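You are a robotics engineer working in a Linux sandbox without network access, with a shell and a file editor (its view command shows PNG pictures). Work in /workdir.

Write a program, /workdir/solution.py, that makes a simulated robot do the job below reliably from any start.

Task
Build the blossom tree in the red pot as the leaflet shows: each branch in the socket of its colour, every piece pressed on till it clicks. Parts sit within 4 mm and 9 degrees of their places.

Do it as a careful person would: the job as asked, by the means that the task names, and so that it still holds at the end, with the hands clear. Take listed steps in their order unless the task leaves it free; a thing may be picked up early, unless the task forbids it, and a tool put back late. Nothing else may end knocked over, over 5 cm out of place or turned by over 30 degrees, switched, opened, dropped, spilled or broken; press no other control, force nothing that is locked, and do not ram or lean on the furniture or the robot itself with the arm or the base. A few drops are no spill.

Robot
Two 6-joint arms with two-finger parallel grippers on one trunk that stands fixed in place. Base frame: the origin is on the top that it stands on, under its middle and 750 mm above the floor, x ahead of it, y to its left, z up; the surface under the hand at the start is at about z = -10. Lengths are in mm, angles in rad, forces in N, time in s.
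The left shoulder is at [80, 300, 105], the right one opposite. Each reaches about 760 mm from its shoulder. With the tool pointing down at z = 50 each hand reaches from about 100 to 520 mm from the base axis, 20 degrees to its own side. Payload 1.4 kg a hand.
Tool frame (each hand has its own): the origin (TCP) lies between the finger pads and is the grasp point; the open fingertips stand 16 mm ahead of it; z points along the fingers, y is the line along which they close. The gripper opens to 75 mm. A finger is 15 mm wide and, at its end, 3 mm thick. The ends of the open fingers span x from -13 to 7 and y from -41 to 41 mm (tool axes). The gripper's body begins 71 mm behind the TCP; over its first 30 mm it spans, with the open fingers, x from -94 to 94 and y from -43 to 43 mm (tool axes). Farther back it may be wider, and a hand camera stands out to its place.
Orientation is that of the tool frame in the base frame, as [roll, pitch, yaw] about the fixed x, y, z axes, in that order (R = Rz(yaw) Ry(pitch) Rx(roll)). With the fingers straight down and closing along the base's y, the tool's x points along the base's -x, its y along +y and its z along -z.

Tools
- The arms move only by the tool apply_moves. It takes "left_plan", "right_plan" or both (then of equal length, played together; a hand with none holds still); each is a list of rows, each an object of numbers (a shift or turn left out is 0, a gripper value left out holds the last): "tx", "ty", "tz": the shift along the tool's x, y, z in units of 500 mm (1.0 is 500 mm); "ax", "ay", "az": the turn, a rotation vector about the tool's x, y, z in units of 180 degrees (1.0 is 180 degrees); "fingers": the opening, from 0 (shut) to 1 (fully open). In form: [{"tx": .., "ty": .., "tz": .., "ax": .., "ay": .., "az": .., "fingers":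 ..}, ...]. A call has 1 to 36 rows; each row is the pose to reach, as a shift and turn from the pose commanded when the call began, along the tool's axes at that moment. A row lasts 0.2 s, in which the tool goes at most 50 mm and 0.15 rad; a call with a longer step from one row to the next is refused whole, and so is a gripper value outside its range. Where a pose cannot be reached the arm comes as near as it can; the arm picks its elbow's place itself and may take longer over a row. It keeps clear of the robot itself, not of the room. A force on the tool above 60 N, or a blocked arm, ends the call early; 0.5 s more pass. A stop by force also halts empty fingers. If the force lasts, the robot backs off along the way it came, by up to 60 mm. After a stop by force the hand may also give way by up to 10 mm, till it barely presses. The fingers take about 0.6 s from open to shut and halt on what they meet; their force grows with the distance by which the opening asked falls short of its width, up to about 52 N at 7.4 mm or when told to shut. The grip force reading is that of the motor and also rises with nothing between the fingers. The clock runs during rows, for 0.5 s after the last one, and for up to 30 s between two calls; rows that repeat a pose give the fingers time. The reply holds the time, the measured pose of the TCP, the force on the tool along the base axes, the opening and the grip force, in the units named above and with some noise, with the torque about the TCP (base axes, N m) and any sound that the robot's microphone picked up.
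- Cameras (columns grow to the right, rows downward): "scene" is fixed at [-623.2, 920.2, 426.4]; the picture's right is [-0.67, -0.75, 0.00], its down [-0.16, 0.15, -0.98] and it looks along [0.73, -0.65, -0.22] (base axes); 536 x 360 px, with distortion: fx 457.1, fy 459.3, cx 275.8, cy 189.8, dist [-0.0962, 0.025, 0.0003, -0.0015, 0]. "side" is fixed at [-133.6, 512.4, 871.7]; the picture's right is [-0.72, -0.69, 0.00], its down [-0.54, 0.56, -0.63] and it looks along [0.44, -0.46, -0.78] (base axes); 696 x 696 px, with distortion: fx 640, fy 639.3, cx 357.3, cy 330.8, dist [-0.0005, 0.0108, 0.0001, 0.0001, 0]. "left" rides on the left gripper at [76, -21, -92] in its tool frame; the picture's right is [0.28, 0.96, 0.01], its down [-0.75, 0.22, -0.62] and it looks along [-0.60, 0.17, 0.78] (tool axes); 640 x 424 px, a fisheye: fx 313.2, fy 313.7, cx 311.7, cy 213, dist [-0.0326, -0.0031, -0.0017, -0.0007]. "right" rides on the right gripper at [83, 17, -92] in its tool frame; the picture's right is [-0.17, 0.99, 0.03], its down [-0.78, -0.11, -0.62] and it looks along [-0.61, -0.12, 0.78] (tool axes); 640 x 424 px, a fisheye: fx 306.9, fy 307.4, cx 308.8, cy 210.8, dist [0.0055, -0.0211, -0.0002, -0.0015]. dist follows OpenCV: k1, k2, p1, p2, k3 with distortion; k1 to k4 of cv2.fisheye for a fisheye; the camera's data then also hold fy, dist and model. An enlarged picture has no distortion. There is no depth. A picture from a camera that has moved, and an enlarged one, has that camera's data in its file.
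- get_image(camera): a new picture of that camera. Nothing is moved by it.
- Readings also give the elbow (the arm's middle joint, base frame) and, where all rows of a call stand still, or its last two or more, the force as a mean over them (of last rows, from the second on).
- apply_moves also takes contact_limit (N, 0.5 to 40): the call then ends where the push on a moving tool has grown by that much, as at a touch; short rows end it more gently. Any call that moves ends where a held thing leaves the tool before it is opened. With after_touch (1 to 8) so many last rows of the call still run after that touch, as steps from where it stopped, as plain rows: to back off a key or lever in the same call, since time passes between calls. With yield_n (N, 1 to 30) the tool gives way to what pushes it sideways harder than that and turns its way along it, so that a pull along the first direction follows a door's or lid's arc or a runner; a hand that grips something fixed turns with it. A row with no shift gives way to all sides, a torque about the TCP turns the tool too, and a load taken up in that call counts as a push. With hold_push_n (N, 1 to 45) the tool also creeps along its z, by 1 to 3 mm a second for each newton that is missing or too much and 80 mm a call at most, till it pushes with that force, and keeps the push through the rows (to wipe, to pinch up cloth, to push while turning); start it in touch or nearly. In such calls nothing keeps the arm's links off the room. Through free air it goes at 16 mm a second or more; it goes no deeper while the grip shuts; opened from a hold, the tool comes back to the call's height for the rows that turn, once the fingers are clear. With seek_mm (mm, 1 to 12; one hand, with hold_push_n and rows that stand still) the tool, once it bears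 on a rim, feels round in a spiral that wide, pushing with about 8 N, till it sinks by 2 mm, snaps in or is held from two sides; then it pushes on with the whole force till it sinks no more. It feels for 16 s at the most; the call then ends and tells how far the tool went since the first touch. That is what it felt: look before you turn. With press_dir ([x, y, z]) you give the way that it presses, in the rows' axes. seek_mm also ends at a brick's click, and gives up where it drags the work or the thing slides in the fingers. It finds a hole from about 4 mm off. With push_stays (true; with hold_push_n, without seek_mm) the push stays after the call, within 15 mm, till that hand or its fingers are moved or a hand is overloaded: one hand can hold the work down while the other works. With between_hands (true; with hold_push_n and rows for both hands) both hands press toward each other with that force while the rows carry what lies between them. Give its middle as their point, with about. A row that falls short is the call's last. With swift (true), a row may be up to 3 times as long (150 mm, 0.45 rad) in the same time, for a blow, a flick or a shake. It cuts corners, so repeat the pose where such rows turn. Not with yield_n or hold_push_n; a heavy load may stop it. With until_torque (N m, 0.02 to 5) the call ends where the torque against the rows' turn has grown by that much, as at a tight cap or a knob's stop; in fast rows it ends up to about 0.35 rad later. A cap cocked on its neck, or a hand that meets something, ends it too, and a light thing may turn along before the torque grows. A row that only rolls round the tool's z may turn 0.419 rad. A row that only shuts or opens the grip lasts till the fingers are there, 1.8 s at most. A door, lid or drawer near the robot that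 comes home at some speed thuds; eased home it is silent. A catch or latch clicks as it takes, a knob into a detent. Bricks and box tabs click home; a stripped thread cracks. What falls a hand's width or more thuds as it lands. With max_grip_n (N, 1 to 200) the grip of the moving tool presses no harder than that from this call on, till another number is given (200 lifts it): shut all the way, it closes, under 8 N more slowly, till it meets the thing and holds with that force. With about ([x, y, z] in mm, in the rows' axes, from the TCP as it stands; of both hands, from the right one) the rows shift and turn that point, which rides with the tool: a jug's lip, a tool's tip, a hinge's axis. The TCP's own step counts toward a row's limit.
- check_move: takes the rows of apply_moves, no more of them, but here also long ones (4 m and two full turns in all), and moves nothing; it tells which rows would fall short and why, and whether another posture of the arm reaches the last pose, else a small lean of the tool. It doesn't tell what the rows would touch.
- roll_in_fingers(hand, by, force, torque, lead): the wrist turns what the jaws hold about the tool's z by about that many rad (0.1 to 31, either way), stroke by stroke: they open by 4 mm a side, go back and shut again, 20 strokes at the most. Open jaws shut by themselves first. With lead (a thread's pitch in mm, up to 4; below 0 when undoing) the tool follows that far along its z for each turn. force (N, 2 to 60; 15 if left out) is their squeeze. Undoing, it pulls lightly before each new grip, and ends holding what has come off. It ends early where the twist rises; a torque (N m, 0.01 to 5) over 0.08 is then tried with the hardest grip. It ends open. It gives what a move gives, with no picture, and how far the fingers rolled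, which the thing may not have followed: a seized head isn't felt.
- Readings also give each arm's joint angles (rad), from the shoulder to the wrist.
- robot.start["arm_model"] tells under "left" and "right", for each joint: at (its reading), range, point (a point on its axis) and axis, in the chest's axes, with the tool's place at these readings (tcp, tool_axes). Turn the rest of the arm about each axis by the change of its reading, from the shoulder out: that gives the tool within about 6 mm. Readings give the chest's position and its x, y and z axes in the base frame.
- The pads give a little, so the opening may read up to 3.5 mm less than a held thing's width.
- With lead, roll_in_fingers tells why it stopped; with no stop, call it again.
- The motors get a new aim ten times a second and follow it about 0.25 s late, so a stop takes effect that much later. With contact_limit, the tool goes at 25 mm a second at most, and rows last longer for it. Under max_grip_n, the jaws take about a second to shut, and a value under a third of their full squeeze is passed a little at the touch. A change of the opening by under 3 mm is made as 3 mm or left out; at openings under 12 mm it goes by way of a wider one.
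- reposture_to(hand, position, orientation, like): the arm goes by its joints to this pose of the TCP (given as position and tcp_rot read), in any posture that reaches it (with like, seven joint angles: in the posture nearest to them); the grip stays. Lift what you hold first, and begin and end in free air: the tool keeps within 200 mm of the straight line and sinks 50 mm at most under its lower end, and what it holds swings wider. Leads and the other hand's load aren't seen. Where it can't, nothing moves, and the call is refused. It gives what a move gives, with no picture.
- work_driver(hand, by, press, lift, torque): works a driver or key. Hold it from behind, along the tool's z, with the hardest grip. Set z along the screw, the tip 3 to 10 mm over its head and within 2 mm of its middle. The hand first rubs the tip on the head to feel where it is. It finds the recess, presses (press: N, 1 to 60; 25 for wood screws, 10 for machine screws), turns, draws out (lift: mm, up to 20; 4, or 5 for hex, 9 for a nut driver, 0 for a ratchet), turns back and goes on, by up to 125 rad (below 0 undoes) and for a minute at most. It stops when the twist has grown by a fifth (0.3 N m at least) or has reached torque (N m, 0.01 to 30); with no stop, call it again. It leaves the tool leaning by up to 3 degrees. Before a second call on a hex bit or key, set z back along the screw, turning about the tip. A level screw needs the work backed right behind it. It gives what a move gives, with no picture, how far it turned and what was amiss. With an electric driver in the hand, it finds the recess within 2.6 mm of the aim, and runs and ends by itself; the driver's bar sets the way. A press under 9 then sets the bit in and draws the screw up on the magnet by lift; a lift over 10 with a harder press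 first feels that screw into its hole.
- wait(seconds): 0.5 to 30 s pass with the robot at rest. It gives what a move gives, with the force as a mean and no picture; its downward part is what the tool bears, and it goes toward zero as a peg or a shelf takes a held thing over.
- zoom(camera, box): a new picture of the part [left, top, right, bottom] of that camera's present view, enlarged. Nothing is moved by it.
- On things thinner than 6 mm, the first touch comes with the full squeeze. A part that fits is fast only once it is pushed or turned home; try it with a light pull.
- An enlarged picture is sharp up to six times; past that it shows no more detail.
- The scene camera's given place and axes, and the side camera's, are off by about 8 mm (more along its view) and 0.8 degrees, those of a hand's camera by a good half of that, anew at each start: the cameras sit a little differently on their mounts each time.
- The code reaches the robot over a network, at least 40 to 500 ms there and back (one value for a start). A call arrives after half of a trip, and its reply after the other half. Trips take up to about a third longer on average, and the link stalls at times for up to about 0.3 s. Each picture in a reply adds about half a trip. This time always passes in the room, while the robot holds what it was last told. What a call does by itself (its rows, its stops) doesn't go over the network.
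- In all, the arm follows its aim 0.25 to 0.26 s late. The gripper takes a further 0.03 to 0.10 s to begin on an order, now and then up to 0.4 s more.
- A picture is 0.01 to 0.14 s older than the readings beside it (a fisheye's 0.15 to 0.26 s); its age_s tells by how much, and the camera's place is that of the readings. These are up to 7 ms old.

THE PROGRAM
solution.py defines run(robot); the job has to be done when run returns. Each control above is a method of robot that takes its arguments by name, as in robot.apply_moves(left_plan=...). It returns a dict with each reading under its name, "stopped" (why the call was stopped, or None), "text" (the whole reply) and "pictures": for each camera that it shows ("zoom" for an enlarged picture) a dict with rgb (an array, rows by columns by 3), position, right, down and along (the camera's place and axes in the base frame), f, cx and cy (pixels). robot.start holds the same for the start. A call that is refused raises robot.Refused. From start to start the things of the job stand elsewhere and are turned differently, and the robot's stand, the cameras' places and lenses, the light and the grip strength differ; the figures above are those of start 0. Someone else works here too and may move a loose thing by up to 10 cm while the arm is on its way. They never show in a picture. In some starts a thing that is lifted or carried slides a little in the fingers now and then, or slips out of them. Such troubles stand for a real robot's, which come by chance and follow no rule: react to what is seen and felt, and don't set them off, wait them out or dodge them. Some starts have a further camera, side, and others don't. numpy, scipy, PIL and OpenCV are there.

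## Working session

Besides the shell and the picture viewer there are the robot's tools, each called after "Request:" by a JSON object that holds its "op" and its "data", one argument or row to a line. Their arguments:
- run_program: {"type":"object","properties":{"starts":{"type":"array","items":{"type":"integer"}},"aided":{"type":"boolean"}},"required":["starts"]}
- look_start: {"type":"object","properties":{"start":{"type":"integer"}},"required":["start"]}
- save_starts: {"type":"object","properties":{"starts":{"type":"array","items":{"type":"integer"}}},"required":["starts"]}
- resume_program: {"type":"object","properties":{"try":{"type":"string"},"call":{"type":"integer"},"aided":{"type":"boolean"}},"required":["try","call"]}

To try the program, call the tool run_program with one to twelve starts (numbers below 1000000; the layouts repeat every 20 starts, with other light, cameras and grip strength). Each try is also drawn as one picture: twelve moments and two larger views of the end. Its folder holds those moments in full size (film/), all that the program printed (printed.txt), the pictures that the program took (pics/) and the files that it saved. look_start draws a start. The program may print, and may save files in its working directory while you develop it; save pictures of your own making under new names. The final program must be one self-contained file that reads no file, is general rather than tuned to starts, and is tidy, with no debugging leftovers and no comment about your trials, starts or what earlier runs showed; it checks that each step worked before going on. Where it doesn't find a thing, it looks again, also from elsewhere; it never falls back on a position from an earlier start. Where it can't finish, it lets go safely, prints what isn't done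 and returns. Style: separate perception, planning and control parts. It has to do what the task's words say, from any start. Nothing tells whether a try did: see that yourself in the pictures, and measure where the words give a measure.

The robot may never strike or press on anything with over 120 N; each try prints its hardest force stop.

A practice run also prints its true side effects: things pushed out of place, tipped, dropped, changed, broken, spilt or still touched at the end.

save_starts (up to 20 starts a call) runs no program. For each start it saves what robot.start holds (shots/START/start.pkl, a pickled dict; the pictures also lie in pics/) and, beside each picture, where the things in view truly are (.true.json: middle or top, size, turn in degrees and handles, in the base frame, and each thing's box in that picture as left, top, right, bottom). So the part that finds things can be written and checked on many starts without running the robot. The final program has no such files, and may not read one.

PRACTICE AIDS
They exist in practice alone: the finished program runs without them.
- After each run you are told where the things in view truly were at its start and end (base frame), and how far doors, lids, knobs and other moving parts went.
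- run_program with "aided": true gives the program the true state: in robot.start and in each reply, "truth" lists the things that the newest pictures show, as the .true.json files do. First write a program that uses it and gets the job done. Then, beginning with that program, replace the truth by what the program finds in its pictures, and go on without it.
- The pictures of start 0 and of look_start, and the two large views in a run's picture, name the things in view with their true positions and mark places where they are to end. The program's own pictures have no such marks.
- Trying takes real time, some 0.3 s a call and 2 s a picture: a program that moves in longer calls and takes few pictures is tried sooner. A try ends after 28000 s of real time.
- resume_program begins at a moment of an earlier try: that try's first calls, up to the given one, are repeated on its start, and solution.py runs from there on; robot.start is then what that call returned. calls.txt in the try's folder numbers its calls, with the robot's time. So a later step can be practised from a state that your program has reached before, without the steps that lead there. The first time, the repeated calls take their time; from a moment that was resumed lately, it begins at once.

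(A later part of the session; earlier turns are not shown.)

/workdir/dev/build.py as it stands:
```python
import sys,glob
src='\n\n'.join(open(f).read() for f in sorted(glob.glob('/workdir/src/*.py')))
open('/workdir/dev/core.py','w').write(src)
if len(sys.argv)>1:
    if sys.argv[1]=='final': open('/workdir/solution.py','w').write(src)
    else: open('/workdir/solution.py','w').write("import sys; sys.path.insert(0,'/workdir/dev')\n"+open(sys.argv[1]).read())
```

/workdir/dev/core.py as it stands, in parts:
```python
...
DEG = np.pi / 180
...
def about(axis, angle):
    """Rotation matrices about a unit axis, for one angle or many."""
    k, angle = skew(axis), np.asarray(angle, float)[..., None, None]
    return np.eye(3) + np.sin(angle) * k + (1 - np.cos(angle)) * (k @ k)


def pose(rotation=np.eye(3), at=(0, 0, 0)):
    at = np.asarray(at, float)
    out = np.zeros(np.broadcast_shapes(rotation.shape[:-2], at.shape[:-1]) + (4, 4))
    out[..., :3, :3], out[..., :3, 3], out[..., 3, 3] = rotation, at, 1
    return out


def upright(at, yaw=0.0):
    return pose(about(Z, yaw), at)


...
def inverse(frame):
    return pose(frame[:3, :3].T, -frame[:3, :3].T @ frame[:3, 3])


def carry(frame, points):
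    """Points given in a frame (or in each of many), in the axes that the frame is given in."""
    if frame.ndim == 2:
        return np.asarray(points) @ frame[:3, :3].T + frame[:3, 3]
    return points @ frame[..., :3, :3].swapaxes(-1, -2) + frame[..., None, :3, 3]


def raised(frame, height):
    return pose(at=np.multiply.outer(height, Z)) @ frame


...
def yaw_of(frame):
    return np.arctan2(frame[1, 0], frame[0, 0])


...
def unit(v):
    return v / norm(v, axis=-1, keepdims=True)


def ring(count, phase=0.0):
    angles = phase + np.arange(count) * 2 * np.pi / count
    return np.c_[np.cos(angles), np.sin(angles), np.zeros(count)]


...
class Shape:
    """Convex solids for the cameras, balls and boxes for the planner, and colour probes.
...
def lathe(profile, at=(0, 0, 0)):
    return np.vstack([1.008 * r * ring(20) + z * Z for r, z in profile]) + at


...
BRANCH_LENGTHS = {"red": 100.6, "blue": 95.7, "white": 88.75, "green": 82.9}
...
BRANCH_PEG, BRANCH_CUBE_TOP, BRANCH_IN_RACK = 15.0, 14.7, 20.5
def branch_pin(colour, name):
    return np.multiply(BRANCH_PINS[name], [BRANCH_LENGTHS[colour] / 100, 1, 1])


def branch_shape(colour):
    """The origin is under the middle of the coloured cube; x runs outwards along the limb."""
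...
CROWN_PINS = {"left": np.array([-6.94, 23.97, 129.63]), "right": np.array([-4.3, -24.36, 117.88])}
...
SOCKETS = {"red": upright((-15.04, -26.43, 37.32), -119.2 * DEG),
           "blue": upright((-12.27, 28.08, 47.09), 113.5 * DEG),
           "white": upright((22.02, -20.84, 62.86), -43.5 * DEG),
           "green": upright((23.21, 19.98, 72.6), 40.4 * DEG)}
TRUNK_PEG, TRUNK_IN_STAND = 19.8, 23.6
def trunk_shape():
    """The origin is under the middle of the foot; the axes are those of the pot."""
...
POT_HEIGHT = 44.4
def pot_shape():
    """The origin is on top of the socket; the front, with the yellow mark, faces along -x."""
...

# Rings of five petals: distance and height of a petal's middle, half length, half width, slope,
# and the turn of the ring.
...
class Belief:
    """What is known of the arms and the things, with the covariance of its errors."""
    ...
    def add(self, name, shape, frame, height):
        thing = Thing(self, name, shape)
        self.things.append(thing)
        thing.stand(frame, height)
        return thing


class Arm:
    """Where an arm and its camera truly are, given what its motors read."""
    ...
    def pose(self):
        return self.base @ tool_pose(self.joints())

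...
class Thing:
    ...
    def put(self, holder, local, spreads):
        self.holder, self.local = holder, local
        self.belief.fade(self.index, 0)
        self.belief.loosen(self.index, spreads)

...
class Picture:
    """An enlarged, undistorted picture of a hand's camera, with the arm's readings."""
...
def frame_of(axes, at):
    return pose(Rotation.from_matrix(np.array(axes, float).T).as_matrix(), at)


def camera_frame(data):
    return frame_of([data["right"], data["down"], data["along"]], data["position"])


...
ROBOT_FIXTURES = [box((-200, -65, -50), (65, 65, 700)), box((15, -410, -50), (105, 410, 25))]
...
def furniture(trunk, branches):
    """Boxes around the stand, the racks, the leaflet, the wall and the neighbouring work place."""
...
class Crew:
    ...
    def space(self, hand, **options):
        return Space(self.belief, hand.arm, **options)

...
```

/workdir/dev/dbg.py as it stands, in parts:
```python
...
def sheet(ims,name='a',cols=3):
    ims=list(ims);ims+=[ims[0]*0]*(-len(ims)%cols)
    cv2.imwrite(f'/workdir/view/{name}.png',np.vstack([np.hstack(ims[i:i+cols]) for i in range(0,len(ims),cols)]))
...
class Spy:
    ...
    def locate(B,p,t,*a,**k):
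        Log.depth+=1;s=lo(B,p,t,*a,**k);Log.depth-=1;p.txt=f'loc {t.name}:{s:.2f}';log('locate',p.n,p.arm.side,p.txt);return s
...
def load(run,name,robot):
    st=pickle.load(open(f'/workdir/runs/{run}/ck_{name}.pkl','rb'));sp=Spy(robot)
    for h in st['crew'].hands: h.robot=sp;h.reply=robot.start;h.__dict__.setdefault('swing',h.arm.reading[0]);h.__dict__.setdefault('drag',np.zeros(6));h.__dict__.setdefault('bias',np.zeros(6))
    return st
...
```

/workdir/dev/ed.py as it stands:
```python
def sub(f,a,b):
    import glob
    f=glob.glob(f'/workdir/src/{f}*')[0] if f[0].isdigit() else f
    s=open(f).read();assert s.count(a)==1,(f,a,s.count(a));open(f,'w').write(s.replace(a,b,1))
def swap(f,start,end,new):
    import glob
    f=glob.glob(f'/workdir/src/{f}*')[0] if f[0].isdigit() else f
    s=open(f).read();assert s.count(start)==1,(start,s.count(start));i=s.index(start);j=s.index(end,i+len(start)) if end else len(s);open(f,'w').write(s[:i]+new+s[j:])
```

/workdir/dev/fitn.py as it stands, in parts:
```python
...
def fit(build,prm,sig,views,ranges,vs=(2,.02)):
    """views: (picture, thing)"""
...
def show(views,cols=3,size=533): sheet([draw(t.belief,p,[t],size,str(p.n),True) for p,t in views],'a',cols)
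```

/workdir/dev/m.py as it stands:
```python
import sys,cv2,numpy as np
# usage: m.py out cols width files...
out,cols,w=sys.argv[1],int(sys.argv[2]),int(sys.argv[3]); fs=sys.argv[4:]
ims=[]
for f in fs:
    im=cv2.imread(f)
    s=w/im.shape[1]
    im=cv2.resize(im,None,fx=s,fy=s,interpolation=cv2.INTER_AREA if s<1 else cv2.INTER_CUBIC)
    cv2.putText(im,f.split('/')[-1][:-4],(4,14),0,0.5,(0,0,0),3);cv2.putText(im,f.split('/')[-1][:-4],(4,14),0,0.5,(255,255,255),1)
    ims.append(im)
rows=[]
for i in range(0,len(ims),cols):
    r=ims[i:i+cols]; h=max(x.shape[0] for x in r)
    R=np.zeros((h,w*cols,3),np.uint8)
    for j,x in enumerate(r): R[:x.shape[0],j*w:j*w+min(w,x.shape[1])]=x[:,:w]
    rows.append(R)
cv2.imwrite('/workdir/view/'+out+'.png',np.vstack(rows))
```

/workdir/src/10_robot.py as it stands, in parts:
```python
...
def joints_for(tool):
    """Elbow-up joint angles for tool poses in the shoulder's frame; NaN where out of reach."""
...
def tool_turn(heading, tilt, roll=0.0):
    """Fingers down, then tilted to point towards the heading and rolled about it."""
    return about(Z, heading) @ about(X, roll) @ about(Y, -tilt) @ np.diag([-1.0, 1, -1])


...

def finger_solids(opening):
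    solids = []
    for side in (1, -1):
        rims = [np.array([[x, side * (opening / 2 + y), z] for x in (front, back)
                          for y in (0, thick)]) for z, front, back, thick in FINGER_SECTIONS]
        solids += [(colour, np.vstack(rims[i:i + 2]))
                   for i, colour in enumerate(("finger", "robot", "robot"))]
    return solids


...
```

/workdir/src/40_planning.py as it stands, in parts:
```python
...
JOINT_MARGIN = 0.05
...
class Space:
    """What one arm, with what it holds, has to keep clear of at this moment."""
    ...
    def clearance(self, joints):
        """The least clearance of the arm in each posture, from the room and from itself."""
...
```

```bash
cd /workdir/dev; rm -f ../view/a.png; R=$(ls -d ../runs/018*); cat $R/log.txt | cut -c1-260; python3 m.py a 4 400 $(ls $R/ov* | tail -n 8); tail -3 $R/calls.txt
```

```text
[0 0s 2] start
[1 174s 6] True
[2 179s 13] True
[3 179s 14] see 3 left trunk:0.86 pot:0.96  s=1.0029
[3 179s 14] [-0.75  1.99 28.66  0.88  0.25 -0.13]
[4 179s 16] see 4 right trunk:0.82 pot:0.70  s=1.0028
[4 179s 16] [-0.78  1.94 28.51  0.93  0.3  -0.21]
[5 182s 18] [-0.67 -0.36 23.45  0.03  0.14 -0.07]
[6 183s 19] [-0.58 -0.15 23.46  0.09  0.14  0.01]
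[7 185s 20] [ 0.4   0.04 22.49 -0.17 -0.09  0.12]
[8 186s 21] [-0.51  0.82 21.94  0.04  0.14  0.12]
[9 186s 23] see 9 right trunk:0.83 pot:0.68  s=1.0026
[9 186s 23] [-0.47  1.04 22.14  0.06  0.15  0.14]
[10 188s 24] 19 [-0.23 -0.   19.18  0.08  0.05 -0.04] left F[-0.2  0.9 -0.3] op15.3 g52.0 tcp[ 274.55  137.57  162.78 -179.78   15.58  102.18]
[11 190s 26] 15 [-0.1  -0.44 15.61 -0.02  0.03  0.02] left F[ 1.3 -0.6  0.7] op15.3 g51.6 tcp[ 274.7   137.33  159.21 -179.79   15.69  102.24]
[12 191s 28] 11 [-0.38 -0.07 10.01  0.09  0.16 -0.02] left F[ 1.5 -1.1  0.9] op15.3 g52.1 tcp[ 274.62  137.47  153.61 -179.66   15.58  102.23]
[13 193s 30] 7 [-0.41 -0.29  7.63 -0.12  0.04 -0.05] left F[-1.   0.4 -2.3] op15.3 g51.9 tcp[ 274.32  137.57  151.23 -179.79   15.79  102.17]
[14 194s 31] 4 [-0.26 -0.27  3.61 -0.11  0.03  0.02] left F[ 0.9 -1.6  0.2] op15.3 g51.9 tcp[ 274.46  137.6   147.21 -179.79   15.78  102.24]
[15 196s 33] 1 [-0.38 -0.4   1.79 -0.12  0.09 -0.05] left F[ 1.4 -0.9  0.8] op15.3 g51.8 tcp[ 274.48  137.46  145.39 -179.73   15.78  102.19]
[16 197s 34] 3 [-0.11  0.41  1.21  0.02 -0.12 -0.02] left F[ 0.2 -0.5  2.3] op15.3 g52.4 tcp[ 274.24  137.98  144.81 -179.95   15.64  102.16]
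[17 198s 38] 6 [-0.07  0.6   0.8   0.04 -0.23  0.01] left F[ 1.4 -0.1  5.9] op15.3 g52.1 tcp[274.05 138.1  144.4  179.94  15.63 102.16]
[18 200s 40] 9 [-0.31  0.36  0.19  0.04 -0.22 -0.16] left F[-0.3  0.4  6.6] op15.3 g51.9 tcp[273.88 137.81 143.79 179.95  15.63 101.99]
[19 201s 42] 12 [-0.67  0.55 -0.21  0.04 -0.22 -0.21] left F[-1.7  1.3 10. ] op15.3 g52.1 tcp[273.49 137.92 143.39 179.95  15.62 101.93]
[20 202s 44] 15 [-0.76  0.7  -0.51  0.04 -0.22 -0.15] left F[-2.  -0.6 12.6] op15.3 g51.8 tcp[273.37 138.04 143.08 179.94  15.62 102.  ]
[21 204s 46] REPLY {'heard': 'snap'}
[21 204s 46] 18 [-1.01  1.   -1.76  0.31  0.02 -0.15] left F[-1.9 -0.5 16.1] op15.3 g52.6 tcp[ 273.59  137.89  141.84 -179.8    15.36  102.06]
[22 205s 48] 21 [-1.45  1.18 -2.06  0.3   0.08 -0.19] left F[-2.3 -0.3 17.8] op15.3 g52.4 tcp[ 273.22  138.01  141.54 -179.75   15.36  102.04]
[23 207s 50] 24 [-1.89  1.86 -2.62  0.48  0.09 -0.18] left F[-1.2  0.9 19.2] op15.3 g52.0 tcp[ 272.74  138.27  140.98 -179.74   15.19  102.05]
[24 208s 51] 27 [-3.14  3.09 -5.4   0.89  0.51 -0.22] left F[-1.2  0.4 21.2] op15.3 g51.9 tcp[ 272.18  138.6   138.19 -179.3    14.77  102.12]
[25 209s 53] 30 [-4.05  4.1  -7.01  1.15  0.76 -0.28] left F[ 0.2  0.3 21.4] op15.3 g51.7 tcp[ 271.62  139.02  136.56 -179.05   14.51  102.12]
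[26 211s 55] 33 [-4.5   4.7  -7.26  1.31  0.89 -0.36] left F[-0.4 -0.4 25.6] op15.3 g52.5 tcp[ 271.34  139.27  136.31 -178.91   14.36  102.07]
[27 212s 57] 36 [-5.39  4.94 -7.74  1.43  0.89 -0.44] left F[-1.4  1.3 27.9] op15.3 g51.6 tcp[ 270.48  139.1   135.82 -178.91   14.24  101.99]
[28 213s 58] 39 [-5.59  4.69 -7.98  1.31  0.88 -0.46] left F[ 0.3 -0.7 29.7] op15.3 g51.8 tcp[ 270.27  139.01  135.59 -178.92   14.35  101.97]
[29 215s 60] 42 [-5.55  5.15 -8.34  1.43  0.89 -0.45] left F[-1.1  0.1 32.9] op15.3 g51.8 tcp[ 270.28  139.26  135.22 -178.91   14.24  101.98]
[30 216s 62] [-0.36 -0.74  0.06 -0.17 -0.23 -0.26] left F[ 1.3 -1.2  0.6] op15.3 g52.0 tcp[273.97 137.1  143.66 179.94  15.84 101.88]
[31 216s 63] see 31 right trunk:0.84 pot:0.54  s=1.0026
[31 216s 63] [-0.34  0.18  0.42 -0.12  0.03 -0.15] [274.68 136.37  37.34  -0.17   0.1   12.04]
[35 221s 70] see 35 left trunk:0.90 pot:0.99  s=1.0026
[35 221s 70] [ 0.11  0.19  0.41  0.12 -0.31  0.26]
[36 221s 71] see 36 right trunk:0.86 pot:0.66  s=1.0027
[36 221s 71] [ 0.1   0.11  0.33  0.09 -0.3   0.22] [274.46 136.76  37.26  -0.18   0.11  11.98]
[36 221s 71] CHECKPOINT planted 36
[36 221s 71] end
127 221.4 s apply_moves
128 221.6 s zoom
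129 222.3 s zoom
```

View /workdir/view/a.png

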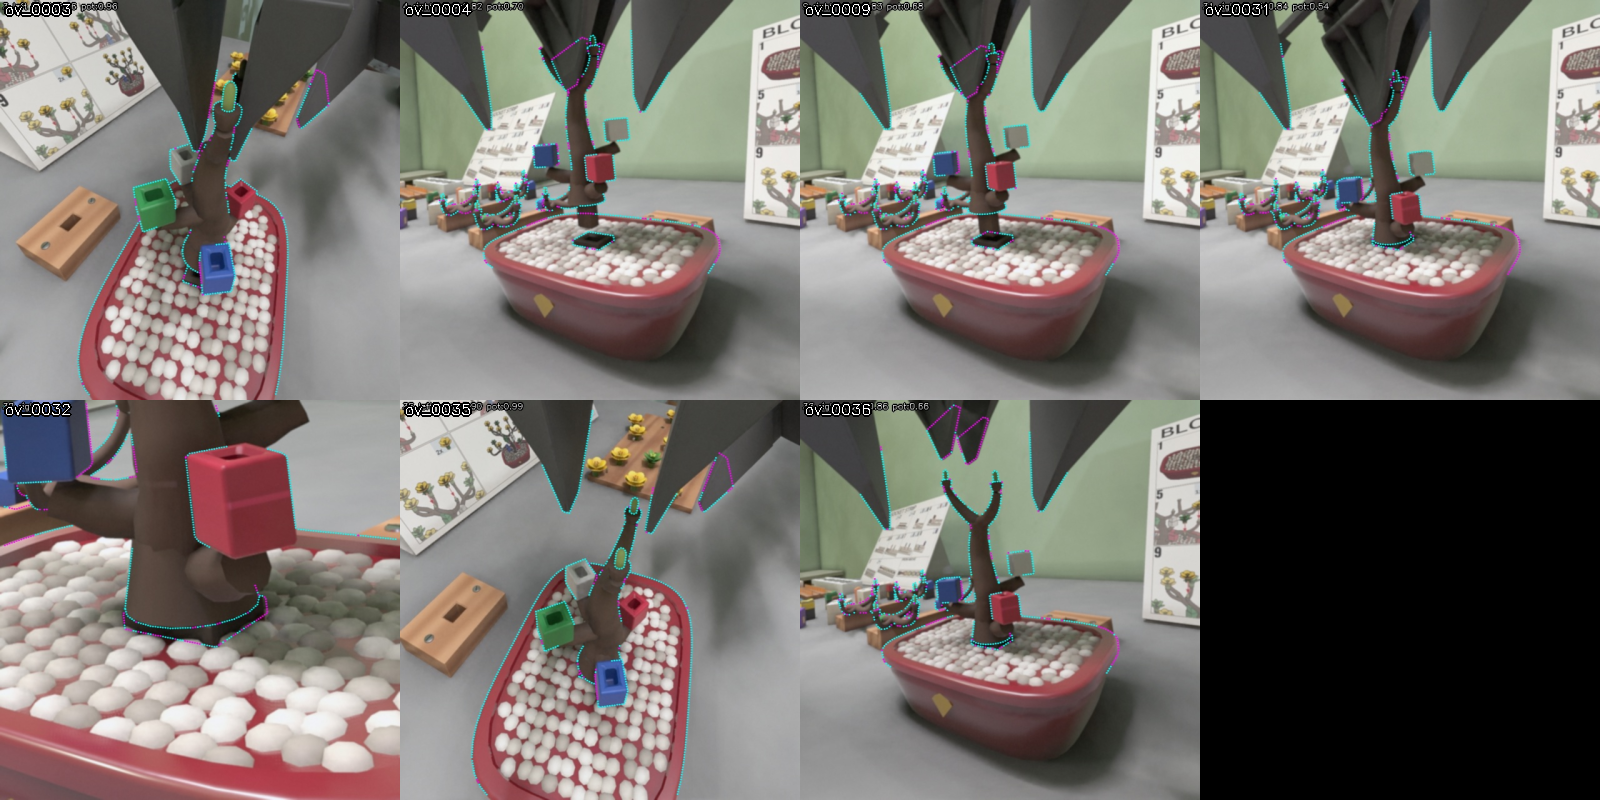

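```bash
cd /workdir/dev; rm -f ../view/a.png; python3 - <<'E'
from dbg import *
D=pickle.load(open('../runs/010_start0/data.pkl','rb'));ims=[]
for i,p in enumerate(D['pics']):
    print(i,p['cam'],p['tag'],round(p['f']),'dist' in p,end=' | ')
    if 'dist' not in p:
        im=cv2.resize(p['rgb'][::-1,::-1,::-1],(320,320),interpolation=cv2.INTER_AREA);cv2.putText(im,str(i),(4,16),0,.6,(255,255,255),2);ims.append(im)
sheet(ims[:20],'a',5)
E
```

```text
0 right (np.float64(305.0), np.float64(-120.0), np.float64(11.0)) 1730 False | 1 right (np.float64(305.0), np.float64(-120.0), np.float64(11.0)) 1552 False | 2 right (np.float64(305.0), np.float64(-120.0), np.float64(11.0)) 1693 False | 3 right (np.float64(305.0), np.float64(-120.0), np.float64(11.0)) 1598 False | 4 right (np.float64(305.0), np.float64(-120.0), np.float64(11.0)) 1602 False | 5 right (np.float64(305.0), np.float64(-120.0), np.float64(11.0)) 1524 False | 6 right (np.float64(305.0), np.float64(-120.0), np.float64(11.0)) 1523 False | 7 right (np.float64(280.0), np.float64(-304.0), np.float64(11.0)) 1712 False | 8 right (np.float64(280.0), np.float64(-304.0), np.float64(11.0)) 1546 False | 9 right (np.float64(280.0), np.float64(-304.0), np.float64(11.0)) 1598 False | 10 right (np.float64(280.0), np.float64(-304.0), np.float64(11.0)) 1594 False | 11 right (np.float64(280.0), np.float64(-304.0), np.float64(11.0)) 1521 False | 12 right (np.float64(280.0), np.float64(-304.0), np.float64(11.0)) 1521 False | 
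```

View /workdir/view/a.png

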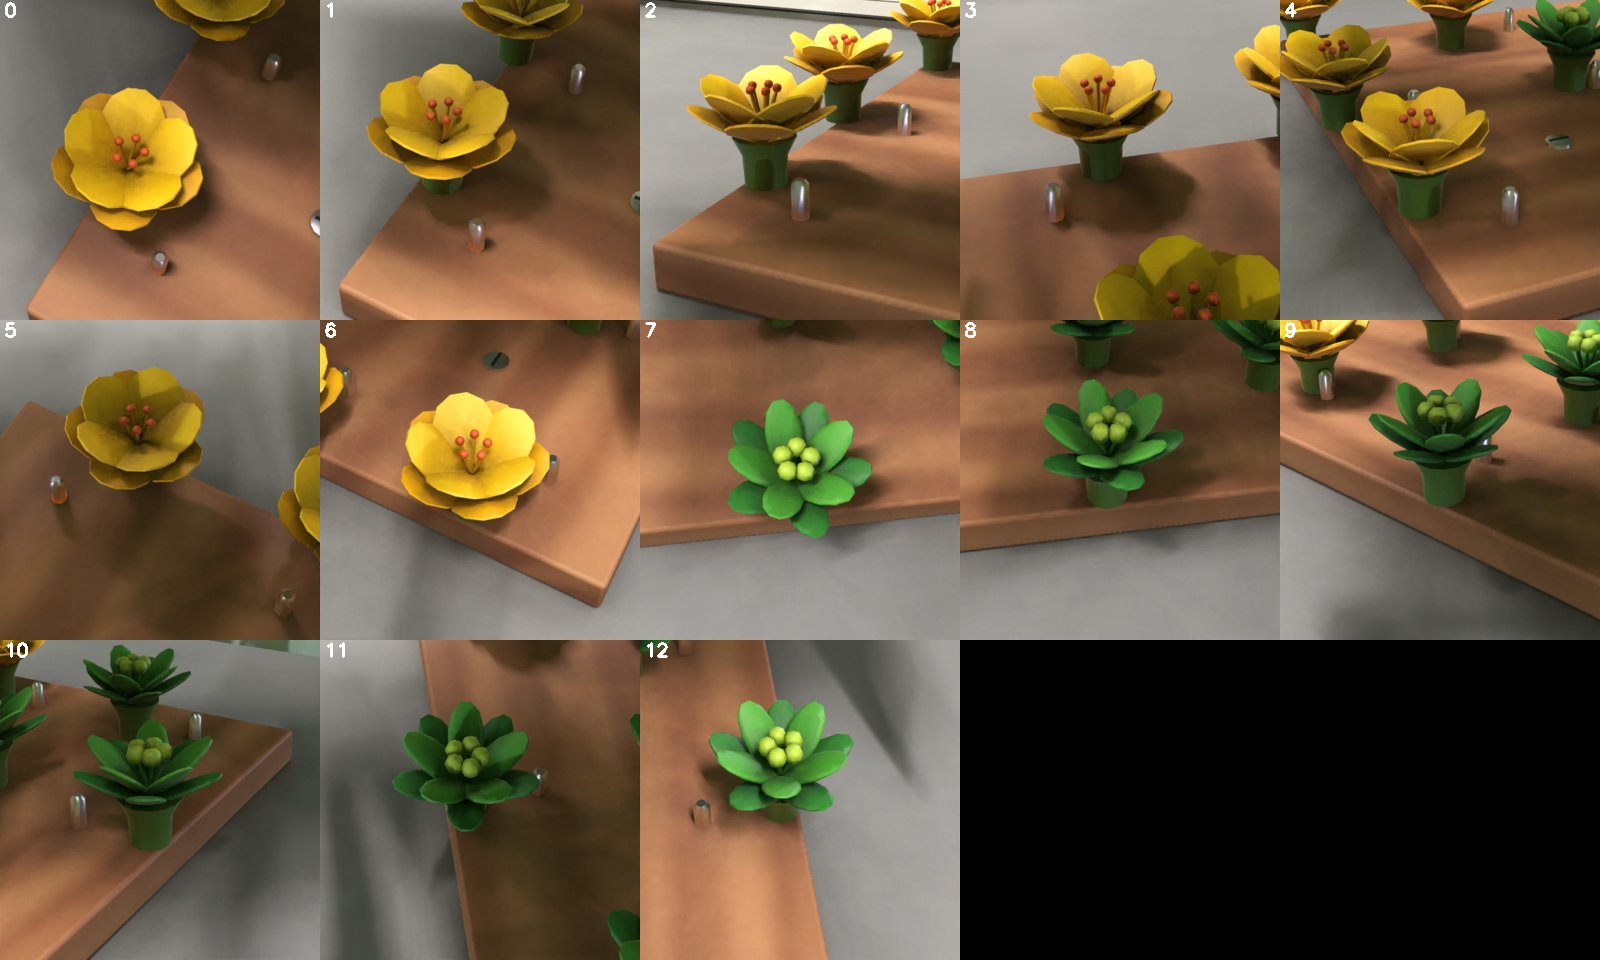

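```bash
cd /workdir/dev; rm -f ../view/a.png; cat > f5.py <<'E'
from fitn import *
import sys
D=pickle.load(open('../runs/010_start0/data.pkl','rb'))
cl=[(127,157),(121,122),(122,105),(142,98),(136,133),(134,108),(155,136),(158,145),(151,118),(160,108),(147,130),(145,124),(141,119)]
def build(q,kind,ph):
    material = "petal" if kind == "blossom" else "leaf"
    st=q['st'];solids = [("stem", lathe(st[i:i + 2])) for i in range(len(st) - 1)]
    for out, up, length, width, slope, phase,th in q['p']:
        petal = np.vstack([ring(10,ph) * [length, width, 0] + z * Z for z in (-th, th)])
        petal = carry(pose(about(Y, -slope), (out, 0, up)), petal)
        solids += [(material, petal @ about(Z, phase + k * 72 * DEG).T) for k in range(5)]
    return Shape(solids)
out=[]
for kind,ids in (('blossom',range(7)),('sprig',range(7,13))):
  for ph in (0,np.pi/10):
    w=6.5 if kind=='blossom' else 3.7
    q=dict(st=np.array([(4.2,0),(4.3,6),(6,11.)]),p=np.array([(7.7, 14.5, 8, w, 0.45, 0.0,.3), (6.5, 17.5, 8, w, 0.65, 0.628,.3)]))
    for rnd in range(2):
        V=[]
        for i in ids:
            d=D['pics'][i];B=Belief();B.scale=1.003;B.cov*=1e-6;r=np.array([0,.3,0,1,0,0.]);a=Arm(B,'right',np.eye(4),r);B.cov*=1e-6;C=camera_frame(d);a.mount=inverse(a.pose())@C;a.gains=np.array([.93,.94,.98])
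            p=Picture(d,a,r,75);p.n=i;ray=C[:3,:3]@unit(np.r_[(640-2*np.array(cl[i])-p.middle)/p.focal,1]);P=C[:3,3]+ray*norm(np.array(d['tag'])+6*Z-C[:3,3])-17.5*Z
            t=B.add('f',build(q,kind,ph),upright(P),0);t.put(None,upright(P),[3,3,3,3*DEG,3*DEG,5*DEG])
            s=locate(B,p,t,[upright(P,y*DEG) for y in range(0,72,6)],4);V.append((p,t));print('%.2f %d'%(s,yaw_of(t.local)/DEG),end=', ')
        q=fit(lambda q:build(q,kind,ph),q,dict(st=[[.5,0],[.5,2],[1,0]],p=[[1,1,.3,1,.1,0,.2],[1,1,.3,1,.1,.1,.2]]),V,[2,2,1.5,1,1,.7,.5,.3,.3,.3],(2,.04))
    print(kind,ph,q)
    if ph==0: out+=V
show(out[:4]+out[7:11],4,400)
E
python3 f5.py | sed 's/ [0-9.]* [0-9]* med.*| \(.*|\)/ \1/'
```

```text
0.93 58, 0.93 59, 0.71 60, 0.75 60, 0.81 59, 0.86 59, 0.86 58, 0.3 1764 med 0.81 <1px 0.57 | 
view mean [ 0.3   0.32  0.32  0.33 -0.    0.13] sd [0.47 0.43 0.68 0.43 0.54 0.36]
0.96 58, 0.96 59, 0.86 61, 0.86 59, 0.95 59, 0.90 59, 0.94 59, 0.3 1756 med 0.80 <1px 0.57 | 
view mean [ 0.07  0.24  0.05  0.11 -0.07 -0.05] sd [0.22 0.18 0.37 0.16 0.17 0.19]
blossom 0 {'st': array([[ 4.25,  0.  ],
       [ 4.53,  6.25],
       [ 6.81, 11.  ]]), 'p': array([[ 8.  , 13.6 ,  7.93,  6.65,  0.49,  0.  ,  0.29],
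       [ 6.47, 16.12,  8.37,  6.98,  0.7 ,  0.62,  0.21]])}
0.94 58, 0.96 59, 0.73 61, 0.77 60, 0.85 59, 0.93 58, 0.91 58, 0.3 1836 med 0.50 <1px 0.70 | 
view mean [ 0.34  0.2   0.25  0.29 -0.01  0.12] sd [0.35 0.41 0.56 0.3  0.48 0.28]
0.98 58, 0.98 59, 0.86 61, 0.89 59, 0.95 59, 0.95 58, 0.94 59, 0.3 1851 med 0.49 <1px 0.71 | 
view mean [ 0.06  0.12 -0.06  0.07  0.05  0.06] sd [0.19 0.11 0.19 0.08 0.1  0.1 ]
blossom 0.3141592653589793 {'st': array([[ 4.24,  0.  ],
       [ 4.55,  6.28],
       [ 6.82, 11.  ]]), 'p': array([[ 8.96, 13.93,  6.92,  6.33,  0.52,  0.  ,  0.27],
       [ 6.62, 16.21,  8.25,  6.75,  0.71,  0.63,  0.25]])}
0.98 43, 0.90 44, 0.87 44, 0.83 45, 0.96 44, 0.93 44, 0.3 1846 med 0.58 <1px 0.69 | 
view mean [ 0.47 -0.04  0.34  0.4  -0.28  0.02] sd [0.51 0.42 0.42 0.26 0.48 0.08]
0.97 43, 0.96 44, 0.97 44, 0.94 45, 0.97 44, 0.93 44, 0.3 1839 med 0.57 <1px 0.70 | 
view mean [ 0.04 -0.03 -0.08  0.01 -0.07  0.04] sd [0.13 0.17 0.27 0.02 0.05 0.04]
sprig 0 {'st': array([[ 4.21,  0.  ],
       [ 4.56,  6.41],
       [ 6.63, 11.  ]]), 'p': array([[ 7.8 , 13.44,  8.31,  3.83,  0.49,  0.  ,  0.26],
       [ 6.6 , 16.33,  8.24,  3.88,  0.69,  0.63,  0.28]])}
1.00 43, 0.91 44, 0.85 44, 0.86 45, 1.00 44, 0.95 44, 0.3 1907 med 0.47 <1px 0.80 | 
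view mean [ 0.43 -0.16  0.25  0.36 -0.16  0.11] sd [0.5  0.46 0.38 0.27 0.47 0.17]
0.98 43, 0.98 44, 0.96 44, 0.95 45, 0.99 44, 0.97 44, 0.3 1900 med 0.48 <1px 0.79 | 
view mean [-0.02  0.01 -0.02  0.01 -0.04  0.01] sd [0.1  0.04 0.1  0.02 0.02 0.02]
sprig 0.3141592653589793 {'st': array([[ 4.2 ,  0.  ],
       [ 4.54,  6.44],
       [ 6.68, 11.  ]]), 'p': array([[ 8.35, 13.67,  7.6 ,  3.76,  0.49,  0.  ,  0.25],
       [ 6.74, 16.31,  8.05,  3.83,  0.7 ,  0.63,  0.26]])}
```

View /workdir/view/a.png

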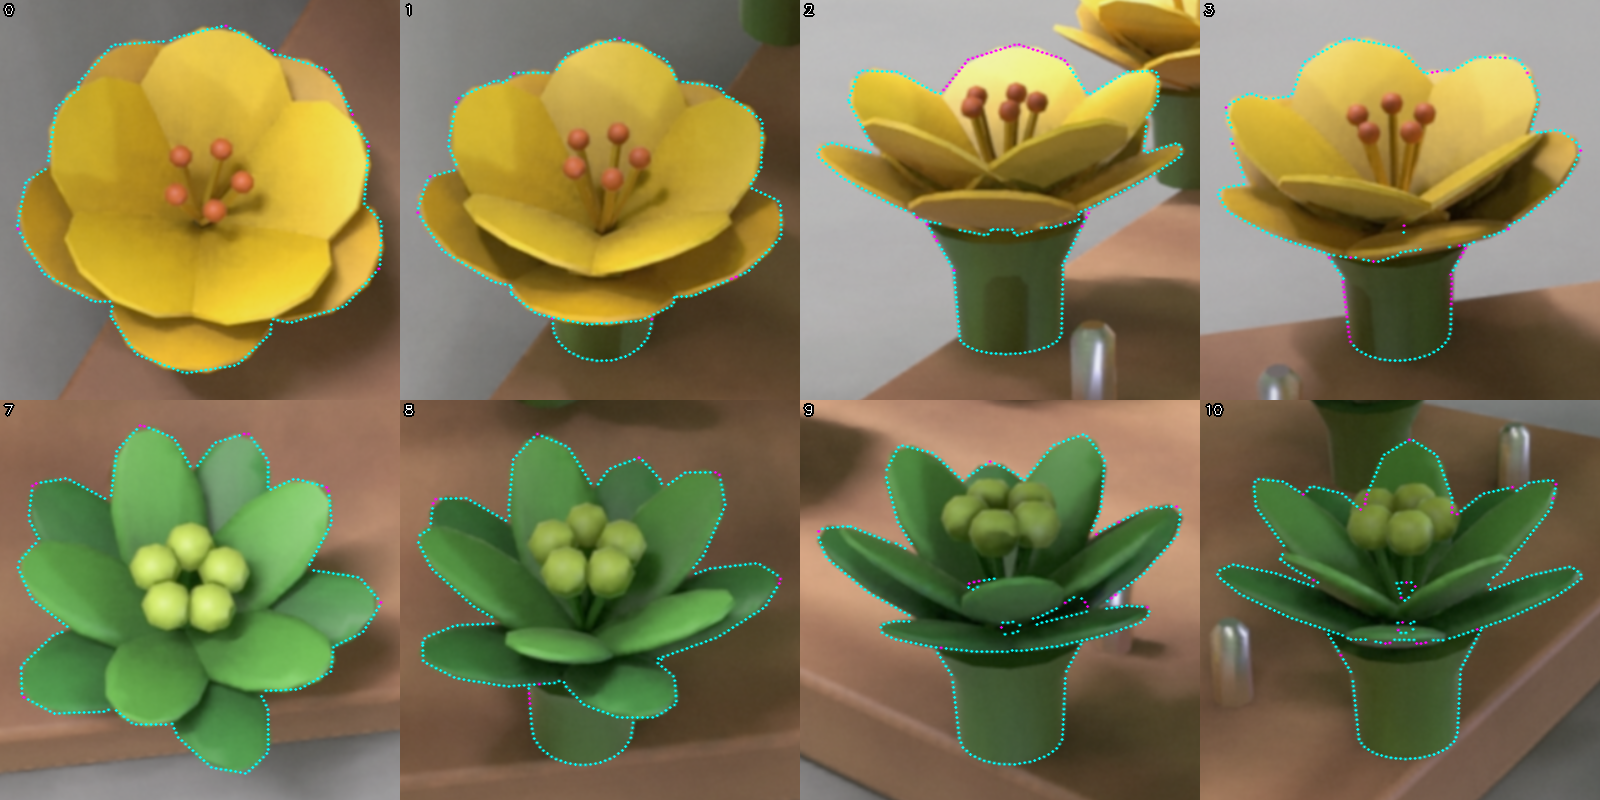

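```bash
cd /workdir/dev; cat > p1.py <<'E'
from ed import *
swap('20','# Rings of five petals',None,'''# Rings of five petals: distance and height of a petal's middle, half its length, its slope, and
# the turn of the ring.
PETAL_RINGS = [(8.2, 13.65, 7.6, 0.5, 0.0), (6.6, 16.25, 8.05, 0.7, 36 * DEG)]
PETALS = {"blossom": ("petal", 6.55), "sprig": ("leaf", 3.8)}  # material and half width
FLOWER_STEM = [(4.22, 0), (4.54, 6.35), (6.75, 11)]
FLOWER_HEAD, FLOWER_HEIGHT, BOARD_HEIGHT = 17.5, 22.5, 10.0


def flower_shape(kind):
    """The origin is under the middle of the stem."""
    material, width = PETALS[kind]
    solids = [("stem", lathe(FLOWER_STEM[i:i + 2])) for i in range(len(FLOWER_STEM) - 1)]
    solids.append((material, lathe([(5, 12), (3.5, 19)])))
    for out, up, length, slope, phase in PETAL_RINGS:
        petal = np.vstack([ring(12) * [length, width, 0] + z * Z for z in (-0.26, 0.26)])
        petal = carry(pose(about(Y, -slope), (out, 0, up)), petal)
        solids += [(material, petal @ about(Z, phase + k * 72 * DEG).T) for k in range(5)]
    balls = [[0, 0, 4.5, 5], [0, 0, 14, 8], np.c_[10.5 * ring(10) + FLOWER_HEAD * Z, np.full(10, 5)]]
    return Shape(solids, balls)
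''')
open('/workdir/src/40_planning.py','a').write('''

def fingertips_at(point, headings, tilts, rolls=(0,)):
    """Tool poses with the fingers' ends at a point, for all combinations of angles in degrees."""
    angles = np.meshgrid(headings, tilts, rolls, indexing="ij")
    return pose(tool_turn(*(a.ravel() * DEG for a in angles)), point) @ pose(at=-FINGERTIP)


def rate_tools(space, tools, rise, way=40.0):
    """Rates tool poses to work at, from 0 (unusable) to 1; gives the best way out of each too."""
    arm, ratings, ways = space.arm, np.zeros(len(tools)), np.zeros((len(tools), 3))
    joints = arm.joints_for(tools)
    room = np.minimum(arm.room(joints), arm.room(arm.joints_for(raised(tools, rise))))
    usable = np.flatnonzero((room > JOINT_MARGIN) & (abs(joints[:, 4]) < 1.1))
    if not len(usable):
        return ratings, ways
    gaps = space.clearance(joints[usable])
    for i, gap in zip(usable[gaps > 1], gaps[gaps > 1]):
        back = -tools[i, :3, 2]
        for out in way * unit(np.array([Z + back, Z, back, back + tools[i, :3, 0]])):
            along = space.clearance(arm.joints_for(pose(at=np.outer([0.25, 0.5, 1], out)) @ tools[i]))
            rating = (min(gap, along.min(), 0.7 * along[-1], 7.5) - 1) / 6.5
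            rating *= np.tanh(room[i] / 0.17)
            if rating > ratings[i]:
                ratings[i], ways[i] = rating, out
            if along.min() >= min(gap, 7.5) and along[-1] > 11:
                break
    return ratings, ways
''')
sub('10','''def finger_solids''','''FINGERTIP = np.array([1.4, 0, 15.8])


def finger_solids''')
sub('10','''26]])


FINGERTIP''','''26]])
FINGERTIP''')
E
python3 p1.py; python3 build.py; cat > fake.py <<'E'
from dbg import *
import json
def world(k,rng=None):
    T=[]
    for f in __import__('glob').glob(f'/workdir/shots/{k}/pics/*.true.json'):
        d=json.load(open(f));T+=d if isinstance(d,list) else d['things']
    t=[x for x in T if x['name']=='tree trunk'][0];B=Belief();B.scale=t['size'][2]/158.3;B.table=t['foot_top_z'][0]-3.5
    for s,m in (('left',[76,-21,-92]),('right',[83,17,-92])):
        M=frame_of([[0.28,.96,.01],[-.75,.22,-.62],[-.6,.17,.78]] if s=='left' else [[-.17,.99,.03],[-.78,-.11,-.62],[-.61,-.12,.78]],m)
        B.arms.append(Arm(B,s,M,joints_for(pose(tool_turn(0,.16),(235,0,80)))))
    F=upright(t['centre'],(t['yaw']+92.3)*DEG)@pose(at=(-4,0,0));rng=rng or np.random.default_rng(k)
    trunk=B.add('trunk',trunk_shape(),F,TRUNK_IN_STAND)
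    pot=B.add('pot',pot_shape(),F@upright((-128+rng.uniform(-15,15),-15+rng.uniform(-25,25),0),rng.uniform(-15,15)*DEG),POT_HEIGHT)
    br={c:B.add(c,branch_shape(c),F@upright((*p,0),-90*DEG),BRANCH_IN_RACK) for c,p in dict(red=(-120,334),blue=(-28,197),white=(-25,333),green=(-124,200)).items()}
    B.fixtures=ROBOT_FIXTURES+furniture(trunk,br.values());fl={}
    for x in T:
        if x['name'].split()[-1] in PETALS: fl[tuple(x['centre'])]=x['name'].split()[-1]
    fl=[B.add(n,flower_shape(n),upright(c),BOARD_HEIGHT) for c,n in fl.items()]
    return B,pot,trunk,br,fl
def sc(B,T): T=T.copy();T[...,:3,3]*=B.scale;return T
def ang(T): return '(%4d %3d %3d)'%tuple((Rotation.from_matrix(T[:3,:3]@np.diag([-1.,1,-1])).as_euler('ZXY',degrees=True)*[1,1,-1])[[0,2,1]].round())
E
cat > g1.py <<'E'
from fake import *
for k in range(20):
    t0=time.time();B,pot,trunk,br,fl=world(k);L,R=B.arms;s=B.scale;o=f'{k:2d} '
    def best(th,G,seat,op,rise):
        a,_=rate_tools(Space(B,L,op),th.pose()@G,rise);th.put(*seat,np.zeros(6));G=G[a>0];a=a[a>0];b,_=rate_tools(Space(B,L,op),th.pose()@G,rise)
        if not len(a): return 'NONE '
        i=(a*b).argmax();return '%.2f %.2f %s| '%(a[i],b[i],ang(G[i]))
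    o+=best(trunk,fingertips_at(s*np.array([-2.5,-3,88]),(-90,90),range(0,41,8)),(pot,np.eye(4)),32,30)
    for c in ('blue','red','green','white'):
        o+=best(br[c],fingertips_at(s*np.array([.63*BRANCH_LENGTHS[c],-3.4,5]),(0,180),range(-30,41,10)),(trunk,sc(B,SOCKETS[c])),24,25)
    print(o,'%.1f'%(time.time()-t0))
    o='   '
    pins=[(br[c],branch_pin(c,n)) for c in ('red','blue','white','green') for n in ('right','left','tip')]+[(trunk,CROWN_PINS[n]) for n in ('right','left')]
    for h,p in pins:
        f=B.add('f',flower_shape('blossom'),np.eye(4),0);f.put(h,pose(at=s*p),np.zeros(6));G=fingertips_at(s*10*Z,range(0,360,15),(15,25,35))
        for a in (L,R):
            r=rate_tools(Space(B,a,44),f.pose()@G,14,25)[0].reshape(-1,3).max(0);o+=''.join(str(min(9,int(x*10+.9))) if x else '.' for x in r)+('/' if a is L else ' ')
    print(o,'%.1f'%(time.time()-t0))
E
python3 g1.py
```

```text
 0 0.70 0.69 ( -90  40   0)| 0.35 0.31 (   0 -20   0)| 0.51 0.46 (   0   0   0)| NONE 0.42 0.00 (   0 -30   0)|  0.1
   999/999 999/899 999/999 999/..9 899/..9 899/... 899/699 799/.89 599/.99 899/..9 799/..7 799/... 799/.89 689/..9  1.6
 1 0.68 0.65 ( -90  40   0)| 0.18 0.31 (   0 -20   0)| 0.52 0.41 (   0   0   0)| NONE 0.40 0.00 (   0 -30   0)|  0.2
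   999/899 899/899 899/999 899/..9 889/.69 899/..3 799/699 499/.89 .99/499 699/..9 689/..8 589/... 689/.89 589/..9  1.7
 2 0.82 0.84 ( -90  24   0)| 0.45 0.00 (   0 -30   0)| 0.47 0.42 (   0   0   0)| NONE 0.41 0.00 (   0 -30   0)|  0.1
   999/999 999/999 999/999 999/.89 999/.99 999/..9 999/599 999/.89 999/.99 999/..9 999/..9 999/... 999/.99 899/.79  1.4
 3 0.78 0.80 ( -90  32   0)| 0.39 0.00 (   0 -30   0)| 0.54 0.44 (   0   0   0)| NONE 0.42 0.00 (   0 -30   0)|  0.2
   999/999 999/999 999/999 999/.59 999/.99 899/..9 999/.99 999/.79 899/.99 999/..9 899/..9 999/... 899/.99 799/.59  1.6
 4 0.79 0.81 ( -90  32   0)| 0.08 0.20 ( 180  30   0)| 0.55 0.33 (   0   0   0)| NONE 0.41 0.00 (   0 -30   0)|  0.1
   999/999 999/999 999/999 999/.99 999/.99 999/.89 999/699 899/.99 599/.99 999/..9 899/..9 999/..7 899/.99 799/.89  1.5
 5 0.70 0.70 ( -90  24   0)| 0.26 0.00 (   0 -10   0)| 0.49 0.38 (   0   0   0)| NONE 0.34 0.00 (   0 -30   0)|  0.1
   888/888 888/888 888/888 888/.78 788/.88 678/..8 788/788 788/.88 588/688 788/.78 688/..8 788/..8 688/388 478/.78  1.6
 6 0.64 0.67 ( -90  40   0)| 0.15 0.31 ( 180  30   0)| 0.49 0.08 (   0   0   0)| NONE 0.34 0.00 (   0 -30   0)|  0.1
   888/888 788/888 788/888 788/.88 788/.88 788/.68 .88/788 .88/488 .78/688 388/.78 488/.58 188/..8 388/388 378/.78  1.6
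 7 0.58 0.64 ( -90  40   0)| 0.21 0.35 ( 180  30   0)| 0.48 0.10 (   0   0   0)| NONE 0.03 0.00 (   0 -30   0)|  0.1
   788/788 678/788 678/788 788/..7 688/.78 678/..7 388/478 .78/.68 .78/.78 478/..8 478/..7 477/... 378/.78 277/..7  1.5
 8 0.81 0.77 ( -90  32   0)| 0.44 0.00 (   0 -30   0)| 0.34 0.48 (   0   0   0)| NONE 0.31 0.19 (   0   0   0)|  0.3
   999/899 999/799 999/999 999/... 799/... 689/... 999/.99 999/..9 999/.69 999/... 899/... 999/... 899/..9 699/..9  1.3
 9 0.75 0.78 ( -90  24   0)| 0.16 0.22 ( 180  30   0)| 0.50 0.50 (   0   0   0)| NONE 0.43 0.00 (   0 -30   0)|  0.2
   999/999 999/999 999/999 999/..5 999/.89 899/... 999/.99 999/..9 899/.99 999/..9 899/... 999/... 899/.89 799/..9  1.5
10 0.65 0.68 ( -90  40   0)| 0.22 0.31 ( 180  30   0)| 0.46 0.27 (   0   0   0)| NONE 0.34 0.00 (   0 -30   0)|  0.2
   888/888 788/788 788/888 888/..8 788/.78 788/..8 688/.88 488/..8 .88/.68 688/..8 688/... 688/... 588/.78 478/..8  1.6
11 0.68 0.69 ( -90  32   0)| 0.32 0.00 (   0 -30   0)| 0.25 0.42 (   0   0   0)| NONE 0.32 0.01 (   0   0   0)|  0.2
   888/899 888/689 888/899 678/... 577/..7 .34/... 889/.88 789/..8 .89/..8 788/... 478/... 688/... 688/.48 .68/..8  1.3
12 0.73 0.66 ( -90  24   0)| 0.35 0.21 (   0 -20   0)| 0.41 0.48 (   0   0   0)| NONE 0.42 0.00 (   0 -30   0)|  0.3
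   999/899 999/799 999/999 899/... 688/... 678/... 999/.99 899/..9 899/.89 899/... 789/... 899/... 789/.49 589/..8  1.5
13 0.80 0.82 ( -90  32   0)| 0.16 0.00 (   0 -30   0)| 0.37 0.48 (   0   0   0)| NONE 0.41 0.00 (   0 -30   0)|  0.2
   999/999 999/799 999/999 999/... 999/..9 799/... 999/.99 999/..9 999/..9 999/... 899/... 999/... 999/.79 799/..9  1.2
14 0.69 0.72 ( -90  32   0)| 0.19 0.27 ( 180  30   0)| 0.48 0.39 (   0   0   0)| NONE 0.40 0.00 (   0 -30   0)|  0.1
   999/999 899/899 899/999 899/..9 899/.89 789/..9 899/499 799/.79 499/.89 899/..9 789/..8 799/... 689/.89 589/..9  1.5
15 0.75 0.73 ( -90  32   0)| 0.34 0.22 (   0 -20   0)| 0.46 0.50 (   0   0   0)| NONE 0.43 0.00 (   0 -30   0)|  0.2
   999/899 999/799 999/999 899/... 789/..9 689/... 999/.99 899/..9 899/.89 899/... 799/... 899/... 799/.59 589/..9  1.3
16 0.77 0.74 ( -90  32   0)| 0.44 0.22 (   0 -10   0)| 0.43 0.51 (   0   0   0)| NONE 0.42 0.00 (   0 -30   0)|  0.2
   999/999 999/899 999/999 999/... 899/..9 799/... 999/.99 999/..9 899/.99 999/..8 899/... 899/... 899/.79 699/..9  1.4
17 0.75 0.76 ( -90  24   0)| 0.34 0.00 (   0 -20   0)| 0.30 0.48 (   0   0   0)| NONE 0.43 0.00 (   0 -30   0)|  0.1
   999/999 999/899 999/999 899/..0 899/.59 688/... 999/.99 899/..9 899/.89 899/..9 799/... 899/... 799/.89 689/..9  1.5
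18 0.79 0.76 ( -90  32   0)| 0.11 0.00 (   0 -30   0)| 0.26 0.52 (   0   0   0)| NONE 0.33 0.20 (   0   0   0)|  0.2
   999/899 999/699 999/999 999/... 799/... 689/... 999/.99 999/..9 999/.59 999/... 899/... 999/... 899/..9 699/..9  1.3
19 0.76 0.74 ( -90  40   0)| 0.51 0.41 (   0 -10   0)| 0.49 0.48 (   0   0   0)| NONE 0.41 0.00 (   0 -30   0)|  0.2
   999/999 999/999 999/999 999/..8 999/.69 999/... 999/899 899/.99 799/799 999/..9 999/..9 899/... 999/.99 899/..9  1.4
```

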